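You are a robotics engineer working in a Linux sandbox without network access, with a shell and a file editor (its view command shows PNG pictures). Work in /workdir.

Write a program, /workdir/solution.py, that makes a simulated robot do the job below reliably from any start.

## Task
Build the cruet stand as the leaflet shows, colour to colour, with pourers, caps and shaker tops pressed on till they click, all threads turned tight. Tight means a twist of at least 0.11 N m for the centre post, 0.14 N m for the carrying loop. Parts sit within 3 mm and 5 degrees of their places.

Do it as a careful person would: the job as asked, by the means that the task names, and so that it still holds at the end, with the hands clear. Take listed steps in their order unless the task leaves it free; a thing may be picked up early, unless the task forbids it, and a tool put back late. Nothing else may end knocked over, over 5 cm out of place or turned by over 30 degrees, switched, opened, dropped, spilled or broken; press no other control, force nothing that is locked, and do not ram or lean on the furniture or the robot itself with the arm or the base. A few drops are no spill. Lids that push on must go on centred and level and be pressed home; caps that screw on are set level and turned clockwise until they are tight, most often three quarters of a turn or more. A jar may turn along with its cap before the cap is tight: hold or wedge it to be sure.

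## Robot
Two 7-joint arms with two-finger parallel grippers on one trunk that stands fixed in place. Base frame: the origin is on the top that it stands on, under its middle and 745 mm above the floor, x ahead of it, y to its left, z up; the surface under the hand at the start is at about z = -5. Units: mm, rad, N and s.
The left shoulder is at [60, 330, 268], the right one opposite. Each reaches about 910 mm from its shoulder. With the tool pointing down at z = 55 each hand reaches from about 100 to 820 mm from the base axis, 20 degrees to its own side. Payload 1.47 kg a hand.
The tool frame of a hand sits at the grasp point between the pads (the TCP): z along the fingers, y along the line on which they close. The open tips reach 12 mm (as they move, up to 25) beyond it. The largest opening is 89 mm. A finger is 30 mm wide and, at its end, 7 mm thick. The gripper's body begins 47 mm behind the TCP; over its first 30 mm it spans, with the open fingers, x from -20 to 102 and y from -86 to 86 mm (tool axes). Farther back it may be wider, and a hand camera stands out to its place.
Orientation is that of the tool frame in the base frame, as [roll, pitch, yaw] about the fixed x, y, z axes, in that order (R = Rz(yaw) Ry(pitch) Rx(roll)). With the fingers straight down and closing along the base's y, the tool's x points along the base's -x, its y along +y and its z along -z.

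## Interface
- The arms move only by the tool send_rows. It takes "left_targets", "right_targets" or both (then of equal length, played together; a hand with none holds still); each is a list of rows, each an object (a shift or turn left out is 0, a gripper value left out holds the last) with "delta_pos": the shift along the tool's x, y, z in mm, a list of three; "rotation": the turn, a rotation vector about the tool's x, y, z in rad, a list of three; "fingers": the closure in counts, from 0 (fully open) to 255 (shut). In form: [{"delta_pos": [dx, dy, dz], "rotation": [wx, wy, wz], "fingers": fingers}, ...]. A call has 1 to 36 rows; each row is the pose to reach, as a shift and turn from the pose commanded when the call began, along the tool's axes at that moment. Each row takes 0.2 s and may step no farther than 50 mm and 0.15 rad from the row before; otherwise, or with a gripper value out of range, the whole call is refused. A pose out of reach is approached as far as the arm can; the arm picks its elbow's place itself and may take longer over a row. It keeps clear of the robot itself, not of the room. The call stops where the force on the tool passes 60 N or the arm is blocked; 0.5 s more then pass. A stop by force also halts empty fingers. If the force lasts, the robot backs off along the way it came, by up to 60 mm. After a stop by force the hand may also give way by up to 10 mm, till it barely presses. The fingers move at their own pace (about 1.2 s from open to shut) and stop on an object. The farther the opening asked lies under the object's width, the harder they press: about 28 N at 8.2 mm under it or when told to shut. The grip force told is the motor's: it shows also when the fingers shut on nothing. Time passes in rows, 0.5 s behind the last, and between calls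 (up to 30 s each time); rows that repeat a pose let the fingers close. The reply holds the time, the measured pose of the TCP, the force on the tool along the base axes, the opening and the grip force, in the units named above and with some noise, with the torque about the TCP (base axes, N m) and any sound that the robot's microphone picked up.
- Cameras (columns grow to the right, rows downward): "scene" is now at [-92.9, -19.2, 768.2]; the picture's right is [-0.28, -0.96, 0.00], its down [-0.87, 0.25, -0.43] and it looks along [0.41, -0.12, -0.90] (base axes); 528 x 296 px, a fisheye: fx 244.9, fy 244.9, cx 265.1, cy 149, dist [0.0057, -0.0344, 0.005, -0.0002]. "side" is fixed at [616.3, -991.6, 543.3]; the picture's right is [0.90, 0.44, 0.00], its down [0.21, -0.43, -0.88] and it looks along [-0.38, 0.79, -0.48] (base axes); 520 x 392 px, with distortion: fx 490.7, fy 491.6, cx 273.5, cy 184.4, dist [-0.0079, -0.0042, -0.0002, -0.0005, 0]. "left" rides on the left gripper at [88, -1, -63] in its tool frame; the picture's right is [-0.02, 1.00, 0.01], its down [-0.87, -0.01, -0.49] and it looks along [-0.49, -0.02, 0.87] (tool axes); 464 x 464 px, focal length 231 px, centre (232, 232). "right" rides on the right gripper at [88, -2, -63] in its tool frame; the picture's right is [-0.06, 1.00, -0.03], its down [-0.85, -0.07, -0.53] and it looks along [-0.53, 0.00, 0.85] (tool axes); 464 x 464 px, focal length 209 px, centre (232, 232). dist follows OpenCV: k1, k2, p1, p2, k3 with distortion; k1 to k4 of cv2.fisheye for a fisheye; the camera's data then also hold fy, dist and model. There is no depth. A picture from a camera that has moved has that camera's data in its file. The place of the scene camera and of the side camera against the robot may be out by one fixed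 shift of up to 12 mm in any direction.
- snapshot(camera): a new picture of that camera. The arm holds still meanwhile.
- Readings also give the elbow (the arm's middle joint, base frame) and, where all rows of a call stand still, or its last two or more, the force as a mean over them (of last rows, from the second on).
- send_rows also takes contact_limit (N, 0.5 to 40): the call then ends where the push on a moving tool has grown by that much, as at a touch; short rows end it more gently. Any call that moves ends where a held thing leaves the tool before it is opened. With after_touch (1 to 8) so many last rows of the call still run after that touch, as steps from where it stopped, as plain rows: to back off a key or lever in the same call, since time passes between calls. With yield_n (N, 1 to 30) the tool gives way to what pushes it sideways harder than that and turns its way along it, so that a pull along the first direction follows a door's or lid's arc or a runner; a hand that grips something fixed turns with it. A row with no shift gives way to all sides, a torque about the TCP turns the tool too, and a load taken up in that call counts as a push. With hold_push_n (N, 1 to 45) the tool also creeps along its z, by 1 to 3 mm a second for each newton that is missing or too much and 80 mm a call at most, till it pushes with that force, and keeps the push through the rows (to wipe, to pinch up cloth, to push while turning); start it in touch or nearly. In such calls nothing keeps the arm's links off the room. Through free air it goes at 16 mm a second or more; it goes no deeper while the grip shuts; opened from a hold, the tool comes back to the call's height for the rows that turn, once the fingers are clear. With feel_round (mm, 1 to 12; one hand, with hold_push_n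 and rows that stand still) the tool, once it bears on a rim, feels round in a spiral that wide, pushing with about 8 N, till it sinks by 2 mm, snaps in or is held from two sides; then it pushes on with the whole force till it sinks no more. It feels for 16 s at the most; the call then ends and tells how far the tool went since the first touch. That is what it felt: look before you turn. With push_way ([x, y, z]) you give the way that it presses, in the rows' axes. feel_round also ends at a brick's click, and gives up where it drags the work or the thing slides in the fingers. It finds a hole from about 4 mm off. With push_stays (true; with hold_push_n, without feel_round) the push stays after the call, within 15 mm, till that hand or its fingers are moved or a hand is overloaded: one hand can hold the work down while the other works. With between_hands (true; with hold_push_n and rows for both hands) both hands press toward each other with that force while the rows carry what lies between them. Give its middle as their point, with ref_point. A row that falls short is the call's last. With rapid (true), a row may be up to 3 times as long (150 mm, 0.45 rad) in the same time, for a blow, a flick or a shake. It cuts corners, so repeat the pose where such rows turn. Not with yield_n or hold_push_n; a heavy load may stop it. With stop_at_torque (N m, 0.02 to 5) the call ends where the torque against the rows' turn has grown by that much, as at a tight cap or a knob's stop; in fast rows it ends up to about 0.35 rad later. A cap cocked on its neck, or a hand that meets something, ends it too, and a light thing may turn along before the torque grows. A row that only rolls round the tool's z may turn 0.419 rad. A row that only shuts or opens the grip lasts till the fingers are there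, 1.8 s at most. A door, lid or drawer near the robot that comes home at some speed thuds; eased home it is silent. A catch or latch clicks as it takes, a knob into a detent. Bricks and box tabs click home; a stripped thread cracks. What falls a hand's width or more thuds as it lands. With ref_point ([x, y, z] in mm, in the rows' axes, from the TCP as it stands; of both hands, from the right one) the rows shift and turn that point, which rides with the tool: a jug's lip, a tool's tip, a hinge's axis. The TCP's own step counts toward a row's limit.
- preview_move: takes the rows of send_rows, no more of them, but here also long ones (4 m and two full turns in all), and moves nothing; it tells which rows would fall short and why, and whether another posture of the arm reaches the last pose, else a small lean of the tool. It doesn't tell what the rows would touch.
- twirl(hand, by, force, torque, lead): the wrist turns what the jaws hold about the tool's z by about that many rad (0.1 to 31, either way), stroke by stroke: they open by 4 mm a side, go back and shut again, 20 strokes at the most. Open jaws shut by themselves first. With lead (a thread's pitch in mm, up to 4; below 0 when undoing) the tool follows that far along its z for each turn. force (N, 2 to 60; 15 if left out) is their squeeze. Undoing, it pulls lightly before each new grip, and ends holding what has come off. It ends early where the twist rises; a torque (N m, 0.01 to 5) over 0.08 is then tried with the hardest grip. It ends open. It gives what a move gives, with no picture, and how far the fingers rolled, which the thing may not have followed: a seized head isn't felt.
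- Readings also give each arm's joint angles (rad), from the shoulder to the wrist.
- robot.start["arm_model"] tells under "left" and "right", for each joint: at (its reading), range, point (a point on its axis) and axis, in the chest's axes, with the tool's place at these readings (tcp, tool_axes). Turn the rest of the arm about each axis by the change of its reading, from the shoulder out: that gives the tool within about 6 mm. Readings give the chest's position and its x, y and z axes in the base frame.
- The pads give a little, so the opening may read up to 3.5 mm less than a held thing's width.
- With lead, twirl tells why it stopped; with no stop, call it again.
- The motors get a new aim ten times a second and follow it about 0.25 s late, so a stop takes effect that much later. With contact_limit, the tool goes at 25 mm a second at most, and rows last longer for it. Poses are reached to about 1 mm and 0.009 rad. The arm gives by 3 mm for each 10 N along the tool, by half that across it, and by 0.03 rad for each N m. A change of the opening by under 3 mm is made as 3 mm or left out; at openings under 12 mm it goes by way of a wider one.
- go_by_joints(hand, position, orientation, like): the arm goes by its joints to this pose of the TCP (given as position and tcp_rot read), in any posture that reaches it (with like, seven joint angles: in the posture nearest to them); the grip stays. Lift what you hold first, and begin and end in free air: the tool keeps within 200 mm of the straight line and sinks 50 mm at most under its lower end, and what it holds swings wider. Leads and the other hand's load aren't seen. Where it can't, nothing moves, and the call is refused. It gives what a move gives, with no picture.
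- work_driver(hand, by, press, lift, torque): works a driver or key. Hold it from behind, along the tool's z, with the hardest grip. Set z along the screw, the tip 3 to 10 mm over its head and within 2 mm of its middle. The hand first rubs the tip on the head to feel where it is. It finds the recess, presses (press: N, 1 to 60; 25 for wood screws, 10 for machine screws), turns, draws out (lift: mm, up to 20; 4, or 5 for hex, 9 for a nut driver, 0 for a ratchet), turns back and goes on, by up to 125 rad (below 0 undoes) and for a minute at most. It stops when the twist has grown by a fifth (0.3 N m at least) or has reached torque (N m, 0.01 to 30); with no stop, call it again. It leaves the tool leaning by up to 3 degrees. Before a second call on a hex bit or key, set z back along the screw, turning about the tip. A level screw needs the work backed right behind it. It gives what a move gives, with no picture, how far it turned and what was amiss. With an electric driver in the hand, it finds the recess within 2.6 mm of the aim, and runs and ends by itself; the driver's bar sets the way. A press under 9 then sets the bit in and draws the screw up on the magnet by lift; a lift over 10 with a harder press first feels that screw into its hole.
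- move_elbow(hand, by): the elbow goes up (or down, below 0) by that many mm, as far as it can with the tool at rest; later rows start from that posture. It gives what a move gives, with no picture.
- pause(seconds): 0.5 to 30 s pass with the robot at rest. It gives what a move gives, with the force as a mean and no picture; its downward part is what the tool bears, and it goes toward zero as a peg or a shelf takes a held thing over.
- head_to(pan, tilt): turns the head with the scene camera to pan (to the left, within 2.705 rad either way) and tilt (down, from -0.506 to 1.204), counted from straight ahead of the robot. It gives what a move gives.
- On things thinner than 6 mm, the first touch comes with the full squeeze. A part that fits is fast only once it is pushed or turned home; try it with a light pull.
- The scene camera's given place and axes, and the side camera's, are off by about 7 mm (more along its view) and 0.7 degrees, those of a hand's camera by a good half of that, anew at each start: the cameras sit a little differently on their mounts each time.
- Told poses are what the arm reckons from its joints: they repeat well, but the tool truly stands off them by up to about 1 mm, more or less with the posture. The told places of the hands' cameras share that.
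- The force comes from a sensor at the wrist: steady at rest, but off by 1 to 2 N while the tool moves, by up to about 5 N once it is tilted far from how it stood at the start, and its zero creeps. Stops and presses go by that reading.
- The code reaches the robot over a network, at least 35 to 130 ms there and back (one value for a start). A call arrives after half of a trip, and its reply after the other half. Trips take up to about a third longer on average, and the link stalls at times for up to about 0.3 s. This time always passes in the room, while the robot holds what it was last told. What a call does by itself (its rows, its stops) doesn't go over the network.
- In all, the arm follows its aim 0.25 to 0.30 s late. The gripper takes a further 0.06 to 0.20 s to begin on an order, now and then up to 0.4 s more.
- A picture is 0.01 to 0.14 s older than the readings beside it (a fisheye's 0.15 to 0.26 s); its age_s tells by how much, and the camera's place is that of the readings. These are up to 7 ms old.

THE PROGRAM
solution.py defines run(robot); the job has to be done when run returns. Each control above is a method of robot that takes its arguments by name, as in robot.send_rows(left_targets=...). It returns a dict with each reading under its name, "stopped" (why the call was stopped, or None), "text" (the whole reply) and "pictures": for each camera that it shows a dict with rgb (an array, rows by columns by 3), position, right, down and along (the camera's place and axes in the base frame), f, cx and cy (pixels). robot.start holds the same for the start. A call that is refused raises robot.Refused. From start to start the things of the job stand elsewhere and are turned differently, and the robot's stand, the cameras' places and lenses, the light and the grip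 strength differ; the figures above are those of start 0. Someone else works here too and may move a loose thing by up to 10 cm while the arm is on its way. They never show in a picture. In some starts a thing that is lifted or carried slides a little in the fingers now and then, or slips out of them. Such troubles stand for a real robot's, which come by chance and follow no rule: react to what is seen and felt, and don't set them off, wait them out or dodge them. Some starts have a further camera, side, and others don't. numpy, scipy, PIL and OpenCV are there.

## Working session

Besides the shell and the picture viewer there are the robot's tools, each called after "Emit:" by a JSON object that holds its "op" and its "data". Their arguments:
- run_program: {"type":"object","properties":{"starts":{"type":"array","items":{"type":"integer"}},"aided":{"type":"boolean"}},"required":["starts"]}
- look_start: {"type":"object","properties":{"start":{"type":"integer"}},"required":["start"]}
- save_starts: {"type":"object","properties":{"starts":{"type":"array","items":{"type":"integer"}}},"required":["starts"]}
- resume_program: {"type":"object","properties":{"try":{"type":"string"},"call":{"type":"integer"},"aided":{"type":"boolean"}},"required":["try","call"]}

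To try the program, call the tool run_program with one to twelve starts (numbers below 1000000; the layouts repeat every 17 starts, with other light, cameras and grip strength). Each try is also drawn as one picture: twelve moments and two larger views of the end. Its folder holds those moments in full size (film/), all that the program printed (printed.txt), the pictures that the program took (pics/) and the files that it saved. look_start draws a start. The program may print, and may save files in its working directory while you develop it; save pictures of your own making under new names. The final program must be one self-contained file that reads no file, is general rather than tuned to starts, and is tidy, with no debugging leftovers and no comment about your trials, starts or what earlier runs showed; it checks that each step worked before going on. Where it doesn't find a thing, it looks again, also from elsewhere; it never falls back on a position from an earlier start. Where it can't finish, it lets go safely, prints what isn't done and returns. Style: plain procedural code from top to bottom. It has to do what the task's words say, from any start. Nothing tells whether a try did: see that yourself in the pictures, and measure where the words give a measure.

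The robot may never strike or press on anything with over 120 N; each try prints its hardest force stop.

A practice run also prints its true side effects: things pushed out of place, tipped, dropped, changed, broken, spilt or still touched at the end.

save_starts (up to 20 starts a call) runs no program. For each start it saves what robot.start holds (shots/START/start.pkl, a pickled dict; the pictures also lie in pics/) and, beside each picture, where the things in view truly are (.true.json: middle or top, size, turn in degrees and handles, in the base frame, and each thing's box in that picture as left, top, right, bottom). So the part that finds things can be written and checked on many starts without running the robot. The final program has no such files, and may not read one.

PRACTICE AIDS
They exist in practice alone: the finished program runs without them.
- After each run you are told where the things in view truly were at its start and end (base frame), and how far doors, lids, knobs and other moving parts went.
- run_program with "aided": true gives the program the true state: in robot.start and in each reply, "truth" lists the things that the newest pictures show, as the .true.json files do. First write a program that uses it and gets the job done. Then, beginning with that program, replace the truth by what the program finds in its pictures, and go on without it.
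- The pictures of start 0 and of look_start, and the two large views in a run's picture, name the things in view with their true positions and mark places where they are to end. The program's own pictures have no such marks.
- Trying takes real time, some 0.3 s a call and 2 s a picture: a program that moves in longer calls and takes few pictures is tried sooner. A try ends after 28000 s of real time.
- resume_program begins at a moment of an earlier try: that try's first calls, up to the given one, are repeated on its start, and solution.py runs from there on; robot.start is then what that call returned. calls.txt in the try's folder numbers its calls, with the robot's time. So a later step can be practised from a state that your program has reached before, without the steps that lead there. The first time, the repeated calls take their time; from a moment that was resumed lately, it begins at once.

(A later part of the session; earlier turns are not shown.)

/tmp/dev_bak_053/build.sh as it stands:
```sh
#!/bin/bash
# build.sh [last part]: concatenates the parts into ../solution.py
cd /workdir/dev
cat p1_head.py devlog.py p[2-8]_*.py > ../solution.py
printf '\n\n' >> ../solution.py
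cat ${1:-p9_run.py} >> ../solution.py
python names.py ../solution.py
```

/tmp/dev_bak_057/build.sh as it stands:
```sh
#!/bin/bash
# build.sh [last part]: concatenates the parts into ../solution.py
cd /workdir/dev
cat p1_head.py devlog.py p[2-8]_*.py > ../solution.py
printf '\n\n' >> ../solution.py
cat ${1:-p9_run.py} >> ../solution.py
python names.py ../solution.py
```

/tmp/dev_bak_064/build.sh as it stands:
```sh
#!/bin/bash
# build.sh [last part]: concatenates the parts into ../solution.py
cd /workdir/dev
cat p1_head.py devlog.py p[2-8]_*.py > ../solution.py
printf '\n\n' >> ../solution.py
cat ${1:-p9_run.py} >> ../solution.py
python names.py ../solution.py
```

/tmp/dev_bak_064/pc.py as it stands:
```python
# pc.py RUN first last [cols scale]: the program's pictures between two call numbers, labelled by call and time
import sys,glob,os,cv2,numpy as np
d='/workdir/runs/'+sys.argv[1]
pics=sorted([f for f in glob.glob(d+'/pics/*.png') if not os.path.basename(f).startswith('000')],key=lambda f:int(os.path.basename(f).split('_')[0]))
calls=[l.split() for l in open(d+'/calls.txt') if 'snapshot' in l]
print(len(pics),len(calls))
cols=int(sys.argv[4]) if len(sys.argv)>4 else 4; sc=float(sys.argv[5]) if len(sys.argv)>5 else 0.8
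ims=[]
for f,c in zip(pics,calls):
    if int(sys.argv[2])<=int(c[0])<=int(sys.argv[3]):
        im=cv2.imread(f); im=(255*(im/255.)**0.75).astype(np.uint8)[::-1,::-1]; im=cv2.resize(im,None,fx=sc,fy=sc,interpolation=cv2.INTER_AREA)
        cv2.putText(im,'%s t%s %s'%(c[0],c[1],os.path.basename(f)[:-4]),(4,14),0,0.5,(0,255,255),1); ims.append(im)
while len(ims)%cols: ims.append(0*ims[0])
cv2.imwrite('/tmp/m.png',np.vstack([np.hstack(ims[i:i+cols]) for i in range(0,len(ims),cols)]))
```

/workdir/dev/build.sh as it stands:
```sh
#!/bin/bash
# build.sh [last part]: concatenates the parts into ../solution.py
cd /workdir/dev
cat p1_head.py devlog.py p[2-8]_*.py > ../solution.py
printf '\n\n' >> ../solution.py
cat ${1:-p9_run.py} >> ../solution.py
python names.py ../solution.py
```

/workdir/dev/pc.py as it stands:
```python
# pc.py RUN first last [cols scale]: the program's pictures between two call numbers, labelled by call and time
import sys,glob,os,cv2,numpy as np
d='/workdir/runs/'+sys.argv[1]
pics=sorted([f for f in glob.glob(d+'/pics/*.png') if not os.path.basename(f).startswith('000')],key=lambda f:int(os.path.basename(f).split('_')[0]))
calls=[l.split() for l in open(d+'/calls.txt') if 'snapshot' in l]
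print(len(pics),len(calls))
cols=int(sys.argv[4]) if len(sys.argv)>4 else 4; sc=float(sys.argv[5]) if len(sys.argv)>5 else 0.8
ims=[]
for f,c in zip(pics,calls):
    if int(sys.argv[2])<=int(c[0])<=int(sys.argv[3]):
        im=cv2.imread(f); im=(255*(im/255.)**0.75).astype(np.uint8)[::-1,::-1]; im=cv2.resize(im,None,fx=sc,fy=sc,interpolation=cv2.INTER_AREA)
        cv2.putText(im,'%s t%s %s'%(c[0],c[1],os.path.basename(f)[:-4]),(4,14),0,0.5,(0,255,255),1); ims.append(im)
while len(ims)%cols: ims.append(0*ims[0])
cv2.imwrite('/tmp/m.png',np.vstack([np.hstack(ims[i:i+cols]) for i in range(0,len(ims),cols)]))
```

```bash
cd /workdir/dev; python pc.py 065_start506 385 660 7 0.45; cp /tmp/m.png /tmp/m1.png; python pc.py 065_start506 936 1110 7 0.45; cp /tmp/m.png /tmp/m2.png; ./build.sh
```

```text
356 356
356 356
unused: ['_copy']
```

View /tmp/m1.png

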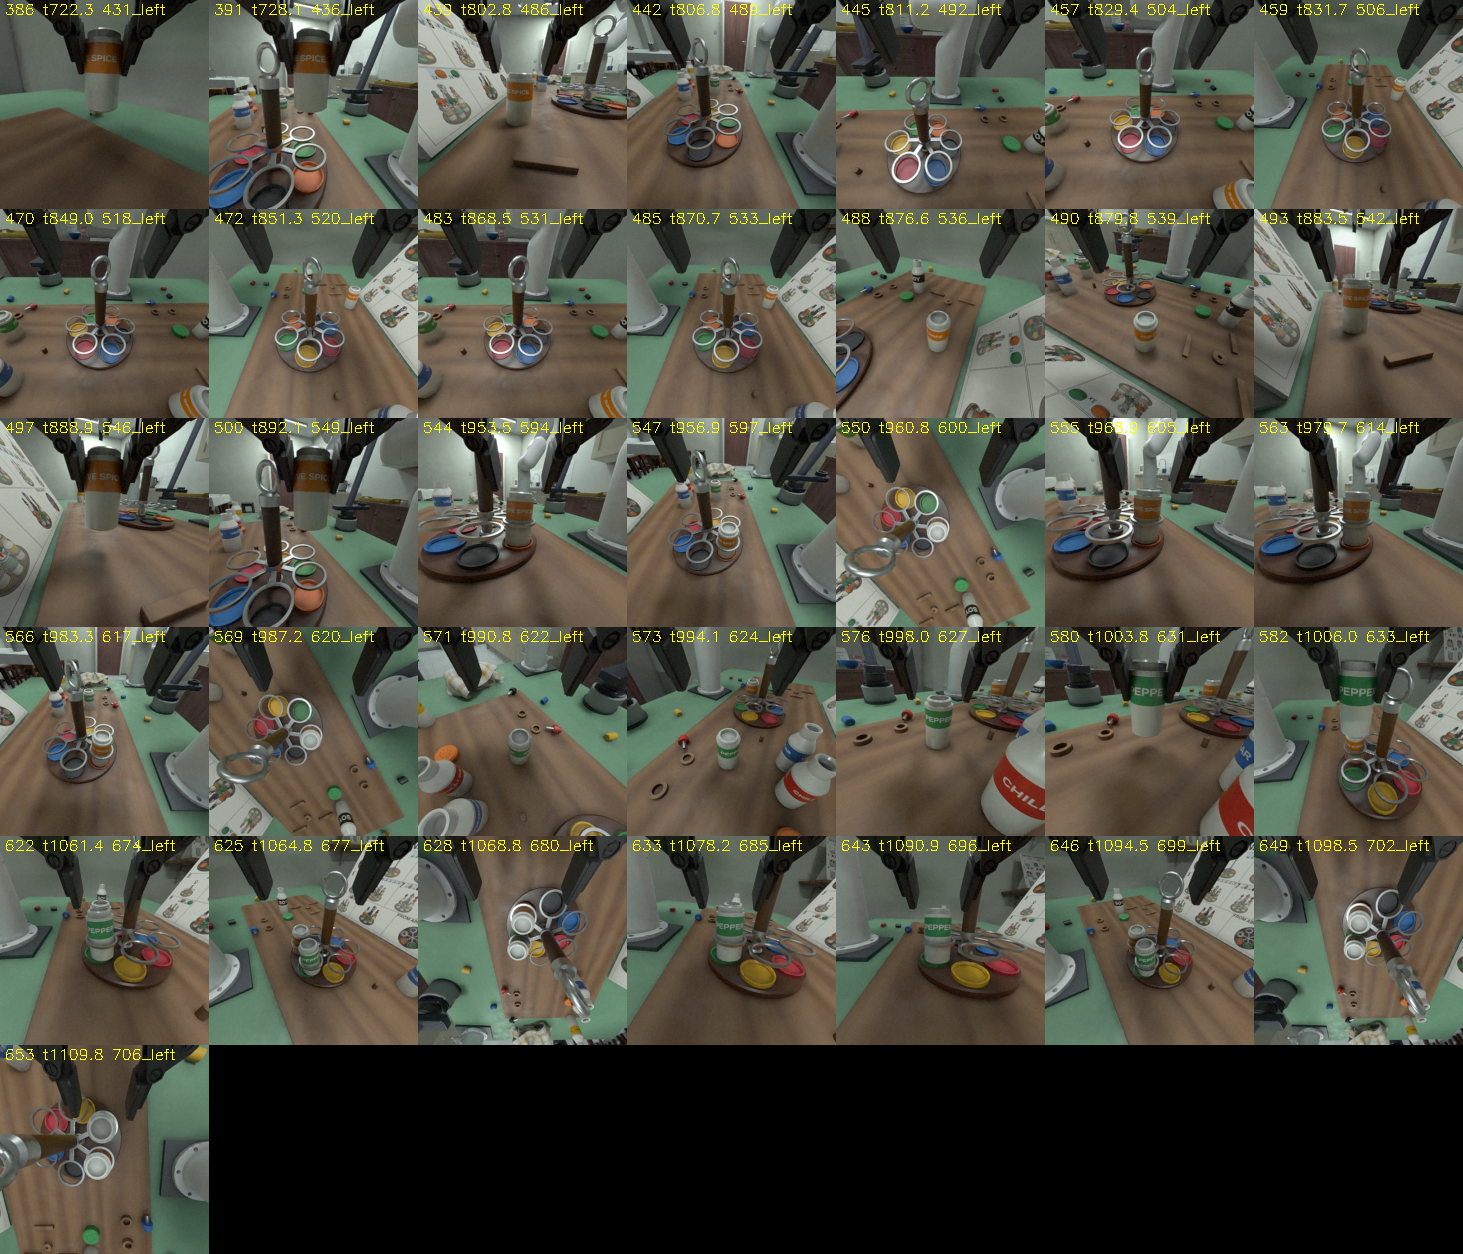

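View /tmp/m2.png

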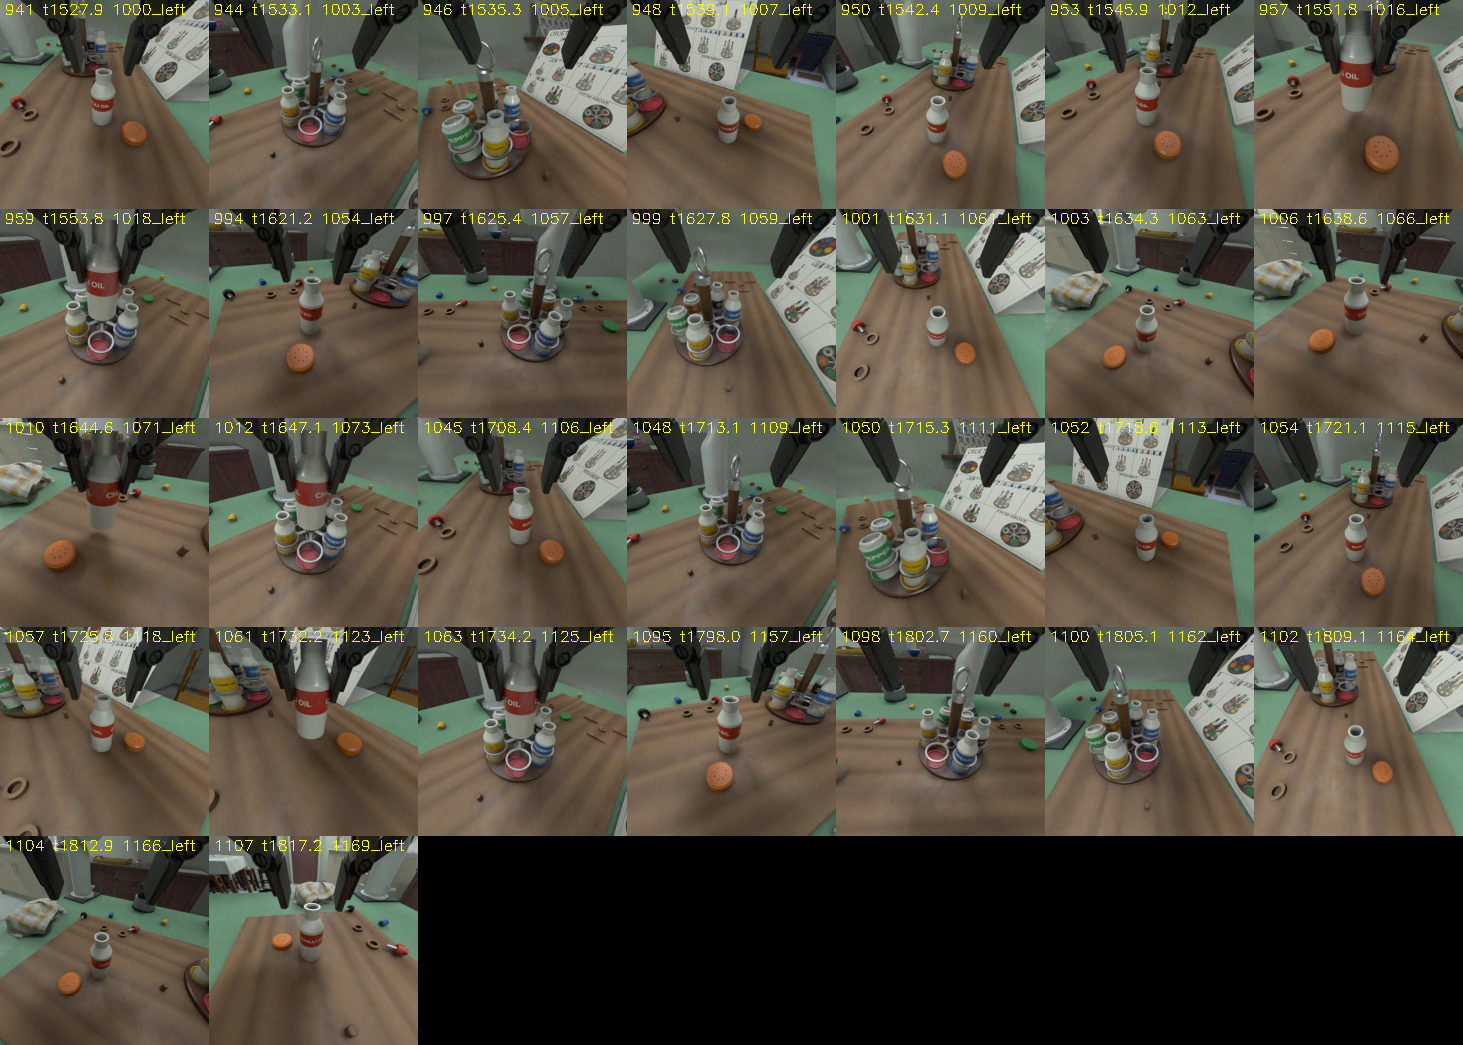

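Emit:
{"op": "run_program", "data": {"starts": [506]}}

```text
start 506: the program ran to its end; ended at 1671 s after 1025 calls; force stops 0; side effects: none; picture: runs/066_start506/film.png
truly, at the start (base frame, mm): ring plate middle [442.0, 616.0, 12.0], turned -41.0 degrees; wooden sleeve middle [524.0, 105.0, 44.0], turned -11.0 degrees; soy cruet middle [304.0, 564.0, 50.0], turned -2.0 degrees; vinegar cruet middle [442.0, 101.0, 50.0], turned 89.0 degrees; chilli cruet middle [455.0, 43.0, 50.0], turned -142.0 degrees; sesame cruet middle [507.0, -149.0, 50.0], turned 136.0 degrees; pepper shaker middle [335.0, 44.0, 38.0], turned 61.0 degrees; spice shaker middle [281.0, 708.0, 38.0], turned -162.0 degrees; centre post middle [340.0, 449.0, 71.0], turned 104.0 degrees; carrying loop middle [498.0, 379.0, 8.0], turned 72.0 degrees; black pourer middle [256.0, -165.0, 12.0], turned -158.0 degrees; black spout cap middle [99.0, 565.0, 1.0], turned -172.0 degrees; blue pourer middle [173.0, 453.0, 12.0], turned 93.0 degrees; blue spout cap middle [173.0, -89.0, 1.0], turned -69.0 degrees; red pourer middle [230.0, 27.0, 12.0], turned 136.0 degrees; red spout cap middle [33.0, 567.0, 1.0], turned -86.0 degrees
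truly, at the end (base frame, mm): ring plate middle [312.0, 277.0, 51.0], turned 155.0 degrees; wooden sleeve middle [311.0, 276.0, 102.0], turned -76.0 degrees; soy cruet middle [308.0, 337.0, 62.0], turned 78.0 degrees; vinegar cruet middle [362.0, 311.0, 62.0], turned 47.0 degrees; chilli cruet middle [367.0, 252.0, 62.0], turned 145.0 degrees; sesame cruet middle [318.0, 217.0, 62.0], turned 86.0 degrees; pepper shaker middle [262.0, 243.0, 50.0], turned 73.0 degrees; spice shaker middle [258.0, 301.0, 50.0], turned -111.0 degrees; centre post middle [312.0, 277.0, 83.0], turned 21.0 degrees; carrying loop middle [312.0, 277.0, 175.0], turned -66.0 degrees; black pourer middle [308.0, 337.0, 122.0], turned 4.0 degrees; black spout cap middle [308.0, 337.0, 135.0], turned 34.0 degrees; blue pourer middle [362.0, 311.0, 122.0], turned -34.0 degrees; blue spout cap middle [362.0, 311.0, 135.0], turned 82.0 degrees; red pourer middle [367.0, 252.0, 122.0], turned -54.0 degrees; red spout cap middle [367.0, 252.0, 135.0], turned 26.0 degrees
The cruet stand is built.
```

```bash
cd /workdir/dev; python pc.py 065_start506 90 385 7 0.45; cp /tmp/m.png /tmp/m1.png; ./ls1 066_start506 | cut -c1-250; cat off.py | head -60; ls ../runs/065_start506/pics | head
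```

```text
356 356
# 066_start506

127 post 0: M0.47 <L,0,0.0,0.0,0.4,2.3> S0.43 H-0.5/0.44 H-2.5/0.52 p4 STOP(the torque grew by the amoun) t.04 t.05 t.07 t.08 t.1 t.1 t.13 t.12 t.14 t.13 t.18 t.09 t.19 t.16 I0.51 [-0.21 0.16 0.08]
276 post 1: STOP(the torque grew by the amoun) t.18 t.16 t.09 t.15 t.17 t.16 t.2 t.2 I0.46 [-0.15 -0.18 0.13]
317 plate 0: M0.7 <L,0,0.0,1.7,2.4,5.3> S0.61 H1.0/0.47 H1.0/0.42 p-0 I0.66 [0.39 1.08 -0.07]
358 sleeve 0: M0.69 <L,-20,0.0,0.7,1.1,2.3> S0.76 H-1.0/0.8 H-0.5/0.79 p-0 I0.67 [-0.73 -0.14 0.59]
397 loop 0: M0.59 <L,-68,0.0,2.9,4.2,5.2> S0.59 H-1.5/0.48 H-0.5/0.48 {stud 7.0} p5 STOP(the torque grew by the amoun) t.13 t.14 t.18 t.21 t.24 I0.46 [-0.77 -0.4 0.36]
620 orange shaker 0: M0.57 <L,-45,0.0,1.0,2.1,5.8> S0.42 H1.0/0.48 H0.0/0.53 p-1 I0.52 [0.39 -0.42 -1.01]
663 green shaker 0: M0.59 <L,-30,0.0,0.3,0.6,2.6> S0.56 H-1.5/0.49 H-1.5/0.44 p-1 I0.52 [0.1 1.21 -1.78]
702 black cruet 0: M0.47 <L,-30,0.0,0.3,0.7,1.3> S0.46 H0.0/0.56 H-2.5/0.43 p1 I0.5 [-0.07 0.51 0.8 ]
746 yellow cruet 0: M0.48 <R,-20,0.0,0.0,0.2,1.1> S0.48 H1.0/0.41 H1.5/0.42 p1 I0.56 [0.6 0.48 1.08]
791 blue cruet 0: M0.5 <L,-20,0.0,0.0,0.5,0.9> S0.51 H1.0/0.56 H1.0/0.43 p1 I0.5 [0.47 0.18 1.03]
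831 red cruet 0: M0.5 <L,-20,0.0,0.0,0.3,1.1> S0.48 H0.5/0.49 H0.0/0.52 p1 I0.53 [0.13 0.49 1.24]
869 black pourer 0: M0.63 <L,-45,0.0,0.0,2.0,2.9> S0.54 H-3.0/0.49 H0.0/0.49 *snap p-1 I0.5 [0.43 1.16 -0.14]
919 yellow pourer 0: M0.49 <L,-45,0.0,0.0,2.1,3.2> S0.48 H-1.0/0.45 H-0.5/0.55 *snap p-1 I0.62 [0.26 0.1 -0.52]
964 blue pourer 0: M0.48 <L,-125,0.0,5.2,6.1,7.9> S0.63
999 blue pourer 1: M0.49 <R,-45,0.0,0.0,1.7,3.4> S0.5 H0.5/0.43 H0.5/0.51 *snap p-1 I0.64 [-0.82 0.1 -0.04]
1050 red pourer 0: M0.52 <L,-45,0.0,0.0,2.3,3.2> S0.47 H-2.0/0.41 H-0.5/0.58 *snap p-1 I0.53 [0.88 0.31 -0.22]
1099 black cap 0: M0.71 <L,-45,0.0,0.6,4.4,5.7> S0.81 H-2.5/0.66 H-1.0/0.79 p0 {clings cap 0.34 0.35} PRESS *snap I0.55 [0.64 -0.3 -0.59]
1165 yellow cap 0: M0.72 <L,-45,0.0,0.2,2.7,3.9> S0.71 H-3.0/0.62 H-0.5/0.69 p1 PRESS *snap I0.58 [0.45 -0.36 0.09]
1240 blue cap 0: M0.7 <L,-45,0.0,0.6,1.9,3.1> S0.73 H-2.5/0.64 H-1.0/0.79 p1 PRESS *snap I0.65 [1.49 -0.34 0.08]
1309 red cap 0: M0.7 <L,-45,1.6,4.6,6.6,7.5> S0.74
1349 red cap 1: M0.57 <R,-45,0.0,0.6,1.9,3.6> S0.59 H0.0/0.46 H0.5/0.72 p1 PRESS *snap I0.6 [0.81 0.07 -1.3 ]
1436 orange top 0: M0.75 <L,-15,0.0,0.6,1.0,12.6> S0.58 H-0.5/0.66 REFUSED H0.5/0.7 p1 *snap I0.72 [0.22 0.63 -0.26]
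1528 green top 0: M0.65 <L,-15,0.0,0.6,0.8,2.9> S0.66
1568 green top 1: M0.61 <R,-20,0.0,2.9,3.1,6.3> S0.45 H-1.0/0.57 H-0.5/0.56 p1 *snap I0.58 [0.73 0.65 -1.02]
1612 review: I0.63 [-0.23 0.62 -0.1 ] I0.64 [0.43 0.22 -0.18] I0.7 [0.18 -0.11 -0.3 ] I0.63 [0.22 1.68 -1.16] I0.62 [0.24 0.16 0.27] I0.63 [-0.55 -0.15 -0.07]
# offline harness: loads the program's parts and replays saved pictures
import pickle, glob, os, sys, time
os.chdir('/workdir/dev')
for _f in ['p1_head.py', 'p2_arm.py'] + sorted(glob.glob('p[3-9]*.py')):
    exec(compile(open(_f).read(), _f, 'exec'))
from truth import truth
RIMS = KINDS['base']['shape']
np.set_printoptions(suppress=True, linewidth=220, precision=2)
def log(*a): print(*[round(float(x), 2) if isinstance(x, (float, np.floating)) else x for x in a])
def log_reply(*a): pass
def keep(*a, **k): pass
class Fake:
    def snapshot(self, camera): return {'pictures': {camera: self.pic}}
def boot(s):
    r = Fake(); r.start = pickle.load(open(f'/workdir/shots/{s}/start.pkl', 'rb')); begin(r)
def old_view(f):
    p = pickle.load(open(f, 'rb')); W['robot'].pic = p; rep = dict(W['reply']); W['reply'] = rep
    for h in HANDS:
        if 'q' in p:
            tcp, axes = forward(h, p['q'][h])[:2]
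            rep[h + '_joint angles'] = p['q'][h]; rep[h + '_position'] = tcp[0]; rep[h + '_tcp_rot'] = Rot.from_matrix(axes[0]).as_euler('xyz')
    h = p['cam']
    rep[h + '_position'] = p['tcp']; rep[h + '_tcp_rot'] = Rot.from_matrix(p['R']).as_euler('xyz'); rep[h + '_width'] = p.get('width', 88.8)
    return snap(h)
def tile(ims, out, cols):
    ims = list(ims); H = max(i.shape[0] for i in ims); Wd = max(i.shape[1] for i in ims)
    ims = [np.pad(i, ((0, H - i.shape[0]), (0, Wd - i.shape[1]), (0, 0))) for i in ims]
    while len(ims) % cols: ims.append(np.zeros_like(ims[0]))
    cv2.imwrite(out, np.vstack([np.hstack(ims[i:i + cols]) for i in range(0, len(ims), cols)]))
def u8(im, g=1.0): return np.ascontiguousarray(np.clip(im[..., ::-1] * g, 0, 255).astype(np.uint8))
def overlay(shape, p, R, views, size=240, gain=1.4, margin=1.25):
    ims = []
    for v in views:
        X, T, outer = outline(shape, (camera(v)[0] - p) @ R); px = project(v, X @ R.T + p); c = (px.max(0) + px.min(0)) / 2
        s = size / max(30, np.ptp(px, axis=0).max() * margin)
        M = np.array([[s, 0, size / 2 - c[0] * s], [0, s, size / 2 - c[1] * s]])
        im = cv2.warpAffine(u8(v['rgb'], gain), M, (size, size), flags=cv2.INTER_CUBIC)
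        for q, ou in zip(px * s + M[:, 2], outer): cv2.circle(im, tuple(np.round(q * 4).astype(int)), 3, (0, 255, 0) if ou else (255, 0, 255), -1, cv2.LINE_AA, 2)
        ims.append(np.ascontiguousarray(im[::-1, ::-1]))
    return ims
def cal0():
    W['mount']['right']=np.array([-0.84,2.08,1.18,.9,.16,.23])/[1,1,1,200,200,200];W['mount']['left']=np.array([-2.38,2.57,2.52,2.05,-1.01,-1.03])/[1,1,1,200,200,200]
    W['board']=(np.array([285.7,-157.2,19.9]),turn(UP,np.radians(3.5)))
TN={'post':'centre post','plate':'ring plate','sleeve':'wooden sleeve','loop':'carrying loop','black cruet':'soy cruet','blue cruet':'vinegar cruet','red cruet':'chilli cruet','yellow cruet':'sesame cruet','green shaker':'pepper shaker','orange shaker':'spice shaker'}
def terr(T,name,p,R):
    t=T.get(TN.get(name,name.replace(' cap',' spout cap')))
    return np.nan if t is None else np.linalg.norm((p+KINDS[kind_of(name)]['height']/2*R[:,2]-t['centre'])[:2])
class Run:
    def __init__(self, d):
        self.d = d = d if '/' in d else sorted(glob.glob(f'/workdir/runs/{d}' if '_' in d else f'/workdir/runs/*_start{d}'))[-1]
        self.s = int(d.split('start')[-1].split('_')[0]); self.meta = [None]
        with open(d + '/views.pkl', 'rb') as f:
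            while True:
                try: self.meta.append(pickle.load(f))
                except EOFError: break
        pics = sorted(glob.glob(d + '/pics/*_left.png') + glob.glob(d + '/pics/*_right.png'), key=lambda f: int(os.path.basename(f).split('_')[0]))
        self.pics = [None] + pics[-(len(self.meta) - 1):]
        boot(self.s if os.path.exists(f'/workdir/shots/{self.s}/start.pkl') else 0)
    def state(self, n):
        import copy
000_left.json
000_left.png
000_right.json
000_right.png
000_scene.json
000_scene.png
000_side.json
000_side.png
004_left.json
004_left.png
```

View /tmp/m1.png

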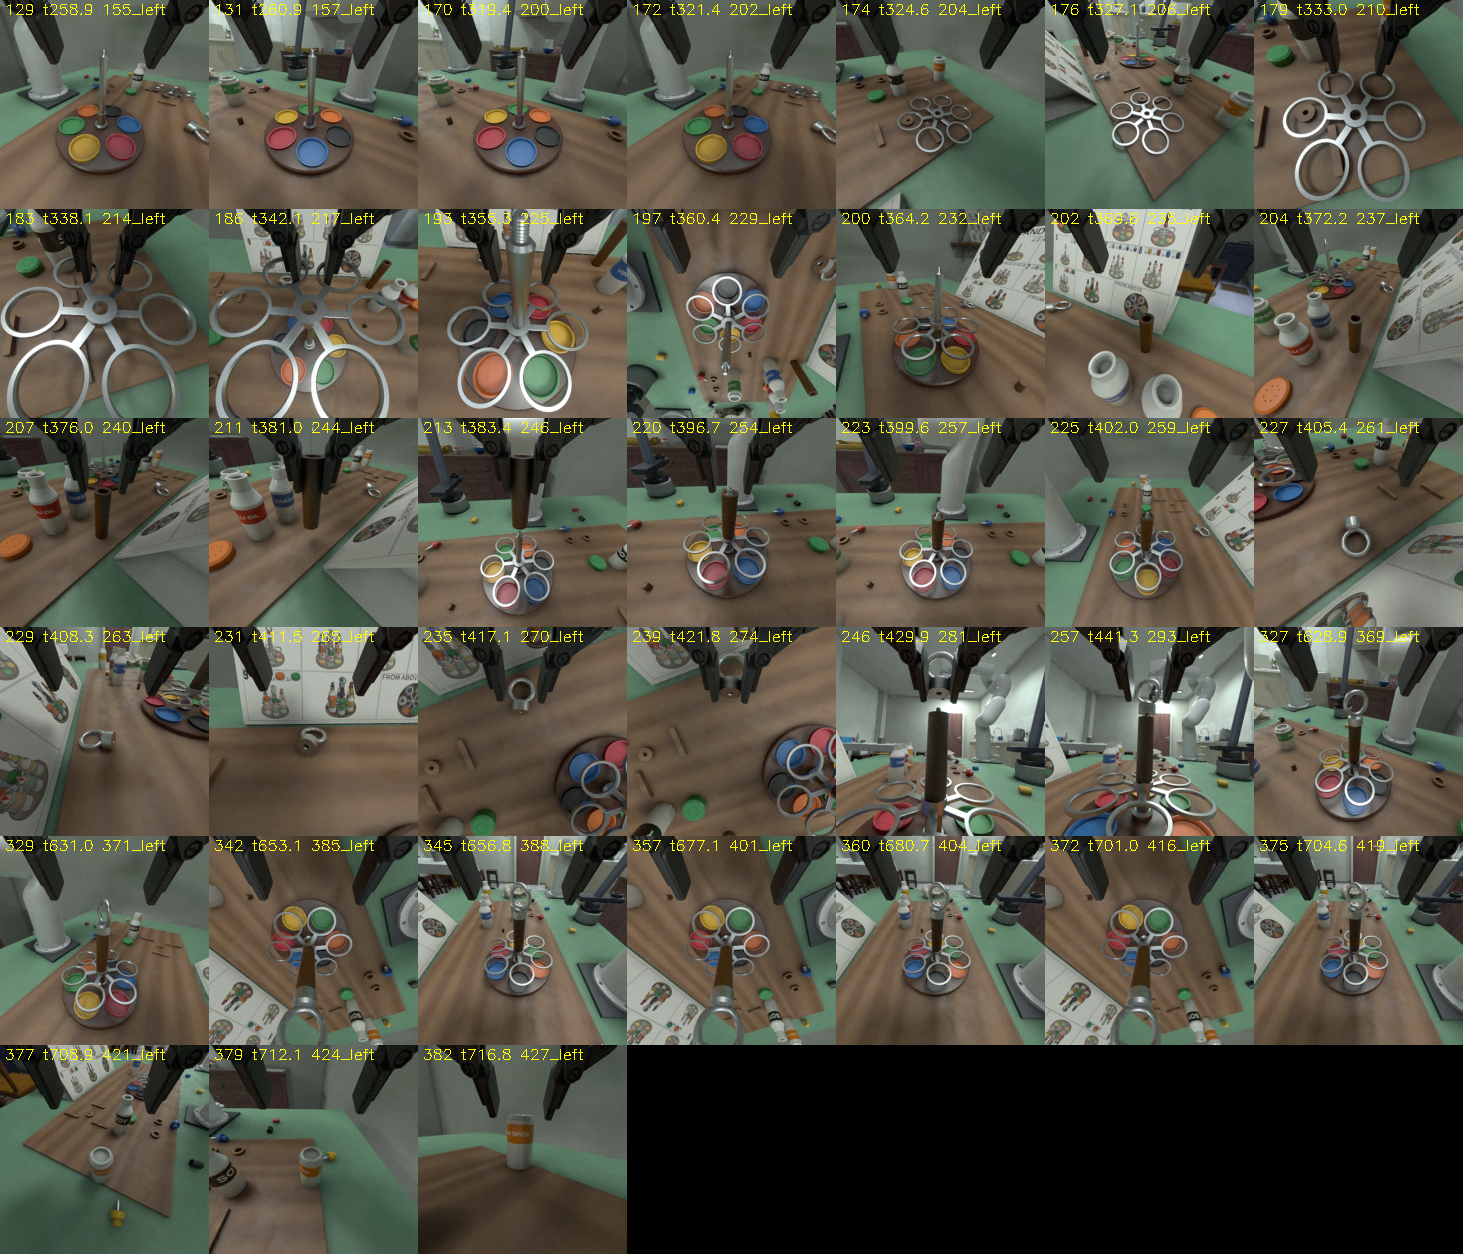

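```bash
cd /workdir/dev; sed -n 60,100p off.py; grep -n "def snap" -A32 p3_eye.py; grep -n "def camera" -A12 p3_eye.py; cat ../runs/065_start506/pics/369_left.json; cat devres.py
```

```text
        import copy
        W.update(copy.deepcopy(self.meta[n]['state'])); W['leaflet'] = W.pop('fixtures', W['leaflet']); W['cloth'] = W.pop('cloths', W['cloth'])
    def view(self, n):
        m = self.meta[n]; keepr = W['reply']; W['reply'] = m['state']['reply']
        W['robot'].pic = dict(m['picture'], rgb=cv2.imread(self.pics[n])[:, :, ::-1]); v = snap(m['hand']); W['reply'] = keepr; v['n'] = n
        return v
    def views(self, ns): return [self.view(n) for n in ns]
46:def snap(hand):
47-    """A new view of a hand's camera. Its mask `clear` leaves out what the robot itself hides."""
48-    reply = W['robot'].snapshot(camera=hand)
49-    picture = reply['pictures'][hand]
50-    rgb = cv2.GaussianBlur(np.asarray(picture['rgb'], np.float32), (0, 0), 0.7)
51-    view = dict(hand=hand, place=np.array(picture['position'], float), f=picture['f'], rgb=rgb,
52-                axes=Rot.from_matrix(np.c_[picture['right'], picture['down'], picture['along']]).as_matrix(),
53-                centre=np.array([picture['cx'], picture['cy']]) - 0.5, clear=np.zeros(rgb.shape[:2], np.float32))
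54-    view['clear'][4:-4, 4:-4] = 1
55-    (p, R), balls = tool_pose(hand), hand_balls(opening(hand))
56-    for group in (balls[:20], balls[20:40], balls[40:43], balls[43:46], balls[46:64]):
57-        cover(view, view['clear'], np.c_[group[:, :3] @ R.T + p, 1.25 * group[:, 3] + 1])
58-    view['edges'] = edges = edge_field(rgb)
59-    straight = np.linalg.norm(cv2.GaussianBlur(edges, (0, 0), 6), axis=2)
60-    view['corners'] = cv2.GaussianBlur(np.linalg.norm(edges, axis=2), (0, 0), 6) - straight
61-    view['albedo'] = rgb / (2 * cv2.medianBlur(rgb.mean(2).astype(np.uint8), 101)[..., None].astype(np.float32) + 1)
62-    keep(view, picture, reply.get('truth'))  # DEV
63-    return view
64-
65-
66-# For each colour: its hue and how far that may stray (degrees), and the saturation at which it begins.
67-HUES = dict(blue=(220, 25, 0.3), orange=(22, 11, 0.4), green=(132, 25, 0.25), yellow=(46, 11, 0.4), red=(1, 12, 0.4))
68-
69-
70-def likeness(rgb, colour):
71-    """How well pixels (1 is white) match a colour, from 0 to 1."""
72-    hue, saturation, value = cv2.cvtColor(np.float32(rgb).reshape(1, -1, 3), cv2.COLOR_RGB2HSV)[0].T
73-    if colour == 'black':
74-        share = np.clip((0.5 - value) / 0.2, 0, 1) * np.clip((0.6 - saturation) / 0.25, 0, 1)
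75-    else:
76-        middle, stray, least = HUES[colour]
77-        share = np.exp(-0.5 * (((hue - middle + 180) % 360 - 180) / stray) ** 2) * np.clip((saturation - least) / 0.2, 0, 1)
78-    return share.reshape(np.shape(rgb)[:-1])
5:def camera(view):
6-    """The place and the axes of a view's camera, corrected by how it sits on its mount."""
7-    mount = W['mount'][view['hand']]
8-    return view['place'] + view['axes'] @ mount[:3], view['axes'] @ Rot.from_rotvec(mount[3:]).as_matrix()
9-
10-
11-def project(view, X):
12-    eye, axes = camera(view)
13-    d = (X - eye) @ axes
14-    return d[..., :2] / np.maximum(d[..., 2:], 1.0) * view['f'] + view['centre']
15-
16-
17-def sample(image, pixels):
{"position": [447.1, 360.1, 230.6], "right": [0.5044, -0.862, -0.0488], "down": [-0.4264, -0.2979, 0.8541], "along": [-0.7508, -0.41, -0.5179], "f": 225.7, "cx": 232.0, "cy": 232.0, "age_s": 0.087}def resume(robot, d, n):
    f = open(f'/workdir/runs/{d}/views.pkl', 'rb')
    for i in range(n): m = _pickle.load(f)
    class R0: start = _pickle.load(open('/workdir/shots/0/start.pkl', 'rb'))
    begin(R0); W.update(m['state']); W['robot'] = robot; W['leaflet'] = W.pop('fixtures', W['leaflet'])
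    if 'left_position' in robot.start: W['reply'] = robot.start
```

```bash
cd /workdir/dev; cat p1_head.py; grep -n "^def " p2_arm.py p3_eye.py p4_shape.py p5_parts.py p6_survey.py | cut -c1-150; sed -n '/^def take_reply/,$p' p2_arm.py
```

```text
"""Builds the cruet stand in the leaflet's order.

The hand cameras find the parts and are calibrated on the wells of the base. Each part is measured
from close by, taken with a grip that also suits its place, set there by touch, and then checked.
Lengths are in mm, angles in rad and forces in N; places are in the robot's base frame.
"""
from functools import lru_cache

import cv2
import numpy as np
from scipy.sparse.csgraph import dijkstra
from scipy.spatial.transform import Rotation as Rot

HANDS = ('left', 'right')
UP = np.array([0.0, 0.0, 1.0])

# All that is known in this run: the robot, its last readings, the parts and what stands around.
W = {}


def unit(v):
    v = np.asarray(v, float)
    return v / (np.linalg.norm(v, axis=-1, keepdims=True) + 1e-12)


def turn(axis, angle):
    return Rot.from_rotvec(unit(axis) * angle).as_matrix()


def heading(angle):
    return np.array([np.cos(angle), np.sin(angle), 0.0])


def bearing(v):
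    return np.arctan2(v[1], v[0])


def wrap(angle):
    return (angle + np.pi) % (2 * np.pi) - np.pi


def tool_axes(yaw, tilt=0.0):
    """Fingers down and the camera on the side of yaw; a tilt over 0 raises the camera's side."""
    return turn(UP, yaw) @ turn([0, 1, 0], -tilt) @ np.diag([1.0, -1.0, -1.0])
p2_arm.py:5:def load_arms(start):
p2_arm.py:16:def forward(hand, q):
p2_arm.py:34:def inverse(hand, p, R, q, steps, relax=0):
p2_arm.py:52:def joint_room(hand, q):
p2_arm.py:59:def tip_reach(width):
p2_arm.py:64:def hand_balls(width):
p2_arm.py:86:def arm_balls(points, axes):
p2_arm.py:97:def block(middle, half, radius=0.0, axes=np.eye(3)):
p2_arm.py:102:def block_distance(b, X):
p2_arm.py:109:def gaps(X, radii, blocks):
p2_arm.py:121:def tool_gaps(p, R, balls, blocks):
p2_arm.py:125:def robot_blocks():
p2_arm.py:133:def foot_zones():
p2_arm.py:139:def posture_gaps(hand, q, blocks, other_q):
p2_arm.py:157:def other_hand(hand):
p2_arm.py:161:def joints(hand):
p2_arm.py:165:def opening(hand):
p2_arm.py:169:def force(hand):
p2_arm.py:173:def tool_pose(hand):
p2_arm.py:178:def take_reply(hand, reply, aim):
p2_arm.py:187:def rows_along(hand, poses, step, swing=0.14):
p2_arm.py:201:def slide(hand, p, R=None, step=40.0, swing=0.14, **options):
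p2_arm.py:209:def feel_to(hand, p, R, limit, step=5.0):
p2_arm.py:220:def set_opening(hand, width):
p2_arm.py:227:def clearance(hand, q, balls, blocks):
p2_arm.py:233:def leg_cost(hand, q0, q1, balls, blocks, first, last, margin):
p2_arm.py:245:def raised(hand, q):
p2_arm.py:260:def midway(hand, q0, q1):
p2_arm.py:276:def swing_to(hand, q):
p2_arm.py:294:def travel(hand, q):
p2_arm.py:320:def choose_parks(y):
p2_arm.py:328:def edge_up(hand, highest):
p2_arm.py:334:def park(hand):
p2_arm.py:339:def find_postures(hand, p, R, blocks, coming_from):
p2_arm.py:370:def begin(robot):
p3_eye.py:5:def camera(view):
p3_eye.py:11:def project(view, X):
p3_eye.py:17:def sample(image, pixels):
p3_eye.py:28:def cover(view, mask, balls):
p3_eye.py:37:def edge_field(rgb):
p3_eye.py:46:def snap(hand):
p3_eye.py:70:def likeness(rgb, colour):
p4_shape.py:5:def solid(profile, at=(0, 0, 0), axis=UP):
p4_shape.py:13:def tube(inner, outer, height, **place):
p4_shape.py:17:def inside(shape, X):
p4_shape.py:28:def contours(s, eye):
p4_shape.py:55:def outline(shape, eye):
p4_shape.py:66:def find_edges(view, image, X, T, reach):
p4_shape.py:82:def fit(shape, p, R, views, spread, grey=1.0, mount_spread=1e-4, reaches=(4, 3, 2, 1.5, 1.5)):
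p5_parts.py:42:def kind_of(name):
p5_parts.py:46:def colour_of(name):
p5_parts.py:50:def middle_of(name):
p5_parts.py:55:def part_blocks(name):
p5_parts.py:61:def part_balls(name):
p5_parts.py:74:def on_board(X):
p5_parts.py:80:def board_block(low, high, radius=0.0):
p5_parts.py:85:def ground(X):
p5_parts.py:92:def grid(middle, half_x, half_y, step):
p5_parts.py:100:def sketch(kind, toward):
p5_parts.py:108:def match(kind, middles, R, views):
p5_parts.py:135:def promise(name, X, views):
p5_parts.py:151:def tint(kind, p, R, views):
p5_parts.py:171:def label_colour(kind, rgb):
p5_parts.py:180:def outline_merit(kind, p, R, views):
p5_parts.py:184:def merit(name, p, R, views):
p5_parts.py:195:def best_poses(name, middles, axes, views, count):
p5_parts.py:207:def likely_middles(name, middles, views):
p5_parts.py:220:def search(name, places, views, count=3, lift=0):
p5_parts.py:239:def block_balls(b):
p5_parts.py:246:def without(views, blocks):
p5_parts.py:255:def without_cloth(view):
p6_survey.py:5:def ground_blocks():
p6_survey.py:13:def standing_blocks(but=()):
p6_survey.py:21:def obstacles(but=()):
p6_survey.py:31:def held_balls(hand):
p6_survey.py:44:def nearer_hand(X):
p6_survey.py:48:def look(hand, target, distance, wish, but=()):
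p6_survey.py:72:def look_round(hand, target, distance, count, but=(), slant=0.6, views=()):
p6_survey.py:85:def blend(X, views, cue):
p6_survey.py:95:def find_base(views):
p6_survey.py:108:def fit_wells(p, R, views, reaches, rise=10):
p6_survey.py:116:def calibrate():
p6_survey.py:140:def find_leaflet(views):
p6_survey.py:151:def find_cloth(views):
p6_survey.py:173:def free_places(places, but=()):
p6_survey.py:180:def search_between(name, places, views, count):
p6_survey.py:188:def find_parts(places, views):
p6_survey.py:200:def scan_table(slant=0.0):
p6_survey.py:213:def table_places():
p6_survey.py:217:def survey():
def take_reply(hand, reply, aim):
    """Keeps the readings, and the pose that the next rows count from."""
    W['reply'] = reply
    W['clicked'] |= any(line.startswith('heard') and ('snap' in line or 'click' in line) for line in reply['text'].split('\n'))
    W['aim'][hand] = tool_pose(hand) if aim is None or reply['stopped'] or 'out of reach' in reply['text'] else aim
    log_reply(hand, reply, aim)  # DEV
    return reply


def rows_along(hand, poses, step, swing=0.14):
    """Rows that lead through the poses in straight lines."""
    p0, R0 = W['aim'][hand]
    rows, (p1, R1) = [], (p0, R0)
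    for p, R in poses:
        w = Rot.from_matrix(R1.T @ R).as_rotvec()
        count = int(max(1, np.ceil(np.linalg.norm(p - p1) / step), np.ceil(np.linalg.norm(w) / swing)))
        for t in np.arange(1, count + 1) / count:
            rotation = Rot.from_matrix(R0.T @ R1) * Rot.from_rotvec(t * w)
            rows.append(dict(delta_pos=(R0.T @ (p1 + t * (p - p1) - p0)).tolist(), rotation=rotation.as_rotvec().tolist()))
        p1, R1 = p, R
    return rows


def slide(hand, p, R=None, step=40.0, swing=0.14, **options):
    """Moves the tool in a straight line."""
    R = W['aim'][hand][1] if R is None else R
    step = max(step, np.linalg.norm(p - W['aim'][hand][0]) / 35)
    rows = rows_along(hand, [(p, R)], step, swing)
    return take_reply(hand, W['robot'].send_rows(**{hand + '_targets': rows}, **options), (np.array(p), R))


def feel_to(hand, p, R, limit, step=5.0):
    """Moves the tool in a straight line till it bears on something. Gives how far it stays short."""
    way, short = unit(p - W['aim'][hand][0]), np.inf
    for _ in range(6):
        stopped = slide(hand, p, R, step, contact_limit=limit)['stopped']
        before, short = short, (p - tool_pose(hand)[0]) @ way
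        if not stopped or before - short < 1:
            break
    return short


def set_opening(hand, width):
    if abs(opening(hand) - width) < 1.5:
        return
    counts = int(np.clip(round(255 * (1 - width / 89.0)), 0, 255))
    take_reply(hand, W['robot'].send_rows(**{hand + '_targets': [dict(fingers=counts)]}), W['aim'][hand])


def clearance(hand, q, balls, blocks):
    """The free space of an arm and its hand in each of some postures."""
    tcp, axes = forward(hand, q)[:2]
    return np.minimum(tool_gaps(tcp, axes, balls, blocks).min(1), 15 + posture_gaps(hand, q, blocks, joints(other_hand(hand))))


def leg_cost(hand, q0, q1, balls, blocks, first, last, margin):
    """What a straight way in the joints costs beyond its time. On a route's first and last leg, a gap may open from a narrow end."""
    q = np.linspace(q0, q1, int(np.abs(q1 - q0).max() / 0.04) + 4)
    gap, opened = clearance(hand, q, balls, blocks), 2.0 * np.arange(len(q)) - 4
    least = np.where(first & (gap > gap[0] + opened) | last & (gap > gap[-1] + opened[::-1]), 40, gap).min()
    tcp = forward(hand, q)[0]
    # A part is carried low where that can be done.
    height = np.maximum(tcp[:, 2] - (200 if hand in W['held'] else 460), 0).sum()
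    length = np.linalg.norm(np.diff(tcp, axis=0), axis=1).sum()
    return np.inf if least < margin else 0.4 * max(22 - least, 0) + 3e-4 * height + 0.002 * length


def raised(hand, q):
    """Postures with the elbow up, and with the tool higher up, drawn back, or nearer to the arm's foot as far as the arm can follow."""
    tcp, axes = forward(hand, q)[:2]
    inward = unit((W['arm'][hand]['point'][0] - tcp[0]) * [1, 1, 0])
    found = [np.r_[q[0], q[1] + by, q[2:]] for by in (0.3, 0.55) if q[1] < -0.9]
    for way, steps in ((UP, (70, 140, 210)), (-axes[0, :, 2], (50, 110)), (inward + UP, (100, 200))):
        via = q
        for step in steps:
            via, ok = inverse(hand, tcp + step * way, axes, via, 8)
            if not ok[0] or tcp[0, 2] + step > 470:
                break
            found.append(via[0])
    return found


def midway(hand, q0, q1):
    """Postures between two others, with the tool at several heights on an arc round the arm's foot."""
    foot, found = W['arm'][hand]['point'][0] * [1, 1, 0], []
    ends = forward(hand, np.array([q0, q1]))[0] - foot
    for t in (0.3, 0.5, 0.7):
        seed = q0 + t * (q1 - q0)
        axes = forward(hand, seed)[1][0]
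        radius = max(np.hypot(ends[:, 0], ends[:, 1]) @ [1 - t, t], 290)
        place = foot + radius * heading(np.clip(bearing(ends.T) @ [1 - t, t], -1.1, 1.1))
        upright = Rot.align_vectors([-UP], [axes[:, 2]])[0].as_matrix() @ axes
        places = place + np.tile([180, 260, 380], 2)[:, None] * UP
        q, ok = inverse(hand, places, np.repeat([axes, upright], 3, 0), np.tile(seed, (6, 1)), 14)
        found += list(q[ok])
    return found


def swing_to(hand, q):
    """One straight way in the joints, in pieces short enough for the robot to take it as it is."""
    way = np.linspace(joints(hand), q, 21)
    tcp, axes = forward(hand, way)[:2]
    bulge = np.linalg.norm(tcp - np.linspace(tcp[0], tcp[-1], 21), axis=1).max()
    tips_load = hand in W['held'] and (axes[:, 2] @ axes[0, 2]).min() < np.cos(0.65)
    if bulge > 150 or tips_load or tcp[:, 2].min() < min(tcp[0, 2], tcp[-1, 2]) - 35:
        return swing_to(hand, way[10]) and swing_to(hand, q)
    try:
        reply = W['robot'].go_by_joints(hand=hand, position=tcp[-1].tolist(), like=q.tolist(),
                                        orientation=Rot.from_matrix(axes[-1]).as_euler('xyz').tolist())
    except W['robot'].Refused:
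        log('refused', hand, q, joints(hand), _sys.exc_info()[1])  # DEV
        return False
    W['trail'][hand] = [way[0]] + W['trail'][hand][:5]
    return not take_reply(hand, reply, (tcp[-1], axes[-1]))['stopped']


def travel(hand, q):
    """Takes the arm to a posture on the cheapest route that keeps it, and what it holds, clear of all else."""
    blocks, q0 = obstacles(), joints(hand)
    balls = np.vstack([hand_balls(opening(hand)), held_balls(hand)])
    rest = np.r_[W['park'][hand][:6], (q0[6] + q[6]) / 2]
    vias = np.array(raised(hand, q0) + raised(hand, q) + midway(hand, q0, q) + [rest])
    nodes = np.vstack([q0, q, *W['trail'][hand], vias[clearance(hand, vias, balls, blocks) > 5]])
    # The way by which the arm has come needs less of a margin.
    margins = np.r_[1, 5, [1] * len(W['trail'][hand]), [5] * len(vias)]
    time = np.abs(nodes[:, None] - nodes).max(2) + 0.7
    extra = np.full(time.shape, np.nan)
    while True:
        # A leg is only checked once it lies on the best route so far.
        before, route = dijkstra(time + np.where(np.isnan(extra), 1.5, extra), indices=0, return_predecessors=True)[1], [1]
        while before[route[0]] >= 0:
            route.insert(0, before[route[0]])
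        if route[0] != 0:
            log('no route', hand, q0, q)  # DEV
            return False
        unchecked = [(a, b) for a, b in zip(route, route[1:]) if np.isnan(extra[a, b])]
        if not unchecked:
            return all(swing_to(hand, nodes[k]) for k in route[1:])
        a, b = unchecked[0] if unchecked[-1][1] != 1 else unchecked[-1]
        extra[a, b] = extra[b, a] = leg_cost(hand, nodes[a], nodes[b], balls, blocks, a == 0, b == 1, margins[[a, b]].max())


def choose_parks(y):
    """Postures in which the hands wait, high up and out of the way of work at y."""
    for hand in HANDS:
        x, side, _ = W['arm'][hand]['point'][0]
        place = np.array([x, side, 450]) + 280 * heading(np.clip(y / 300, -0.6, 0.6) * (y * side > 0))
        W['park'][hand] = inverse(hand, place, tool_axes(0), EASY_POSTURE, 30, relax=20)[0][0]


def edge_up(hand, highest):
    """Raises, by touch, a hand that is too hemmed in for any route."""
    p, R = W['aim'][hand]
    return p[2] < highest and feel_to(hand, p + 60 * UP, R, 8) < 50


def park(hand):
    q = np.r_[W['park'][hand][:6], np.clip(joints(hand)[6], -2, 2)]
    return np.abs(joints(hand) - q)[:6].max() < 0.05 or travel(hand, q) or edge_up(hand, 350) and travel(hand, q)


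def find_postures(hand, p, R, blocks, coming_from):
    """For paths of tool poses (paths x poses): the best joint angles at the first pose, and their cost.

    The cost is infinite where the arm can't follow a path."""
    count, length = p.shape[:2]
    wrist = p[:, -1] - 247 * R[:, -1, :, 2] - W['arm'][hand]['point'][0]
    toward = np.arctan2(wrist[:, 1], wrist[:, 0]) * W['arm'][hand]['axis'][0, 2]
    seeds = np.array([[0, -0.2, 0, 2.1, 0, 1.2, 0], [0.8, -0.5, -0.8, 2.4, -0.6, 1.2, 0], [-0.8, -0.5, 0.8, 2.4, 0.6, 1.2, 0],
                      [0, 0.2, 0, 2.1, 2.0, 0.6, -2], [0, 0.2, 0, 2.1, -2.0, 0.6, 2]])
    index = np.repeat(np.arange(count), len(seeds))
    q = np.tile(seeds, (count, 1))
    q[:, 0] += toward[index]
    q, ok = inverse(hand, p[index, -1], R[index, -1], q, 24, relax=19)
    cost = np.zeros(len(q))
    for k in range(length - 1, -1, -1):
        q, index, cost = q[ok], index[ok], cost[ok]
        if not len(q):
            return np.zeros((count, 7)), np.full(count, np.inf)
        before = q
        q, ok = inverse(hand, p[index, k], R[index, k], q, 6)
        gap = posture_gaps(hand, q, blocks, W['park'][other_hand(hand)])
        ok &= (gap > 0) & (np.abs(q - before)[:, :6].max(1) < 0.7)
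        strain = (((q - EASY_POSTURE) * EASY_WEIGHT) ** 2).sum(1) + 12 * np.maximum(0.3 - joint_room(hand, q), 0) + 3 * (q[:, 5] < 0.1)
        cost = np.maximum(cost, strain + 0.06 * (40 - gap) + 8 * np.maximum(0.7 - q[:, 3], 0) + 20 * np.maximum(q[:, 3] - 2.85, 0))
    cost = np.where(ok, cost + 0.3 * (np.abs(q - coming_from) * [1, 1, 1, 1, 2, 2, 1]).max(1), np.inf)
    best_q, best = np.zeros((count, 7)), np.full(count, np.inf)
    order = np.argsort(-cost)
    best_q[index[order]], best[index[order]] = q[order], cost[order]
    return best_q, best


def begin(robot):
    W.clear()
    W.update(robot=robot, reply=robot.start, arm={}, aim={}, park={}, held={}, parts={}, mounted=[], done=[], leaflet=[], cloth=[],
             unseen=[], tried=[], clicked=False, mount={hand: np.zeros(6) for hand in HANDS}, trail={hand: [] for hand in HANDS})
    load_arms(robot.start)
    for hand in HANDS:
        W['aim'][hand] = tool_pose(hand)
    choose_parks(0)
```

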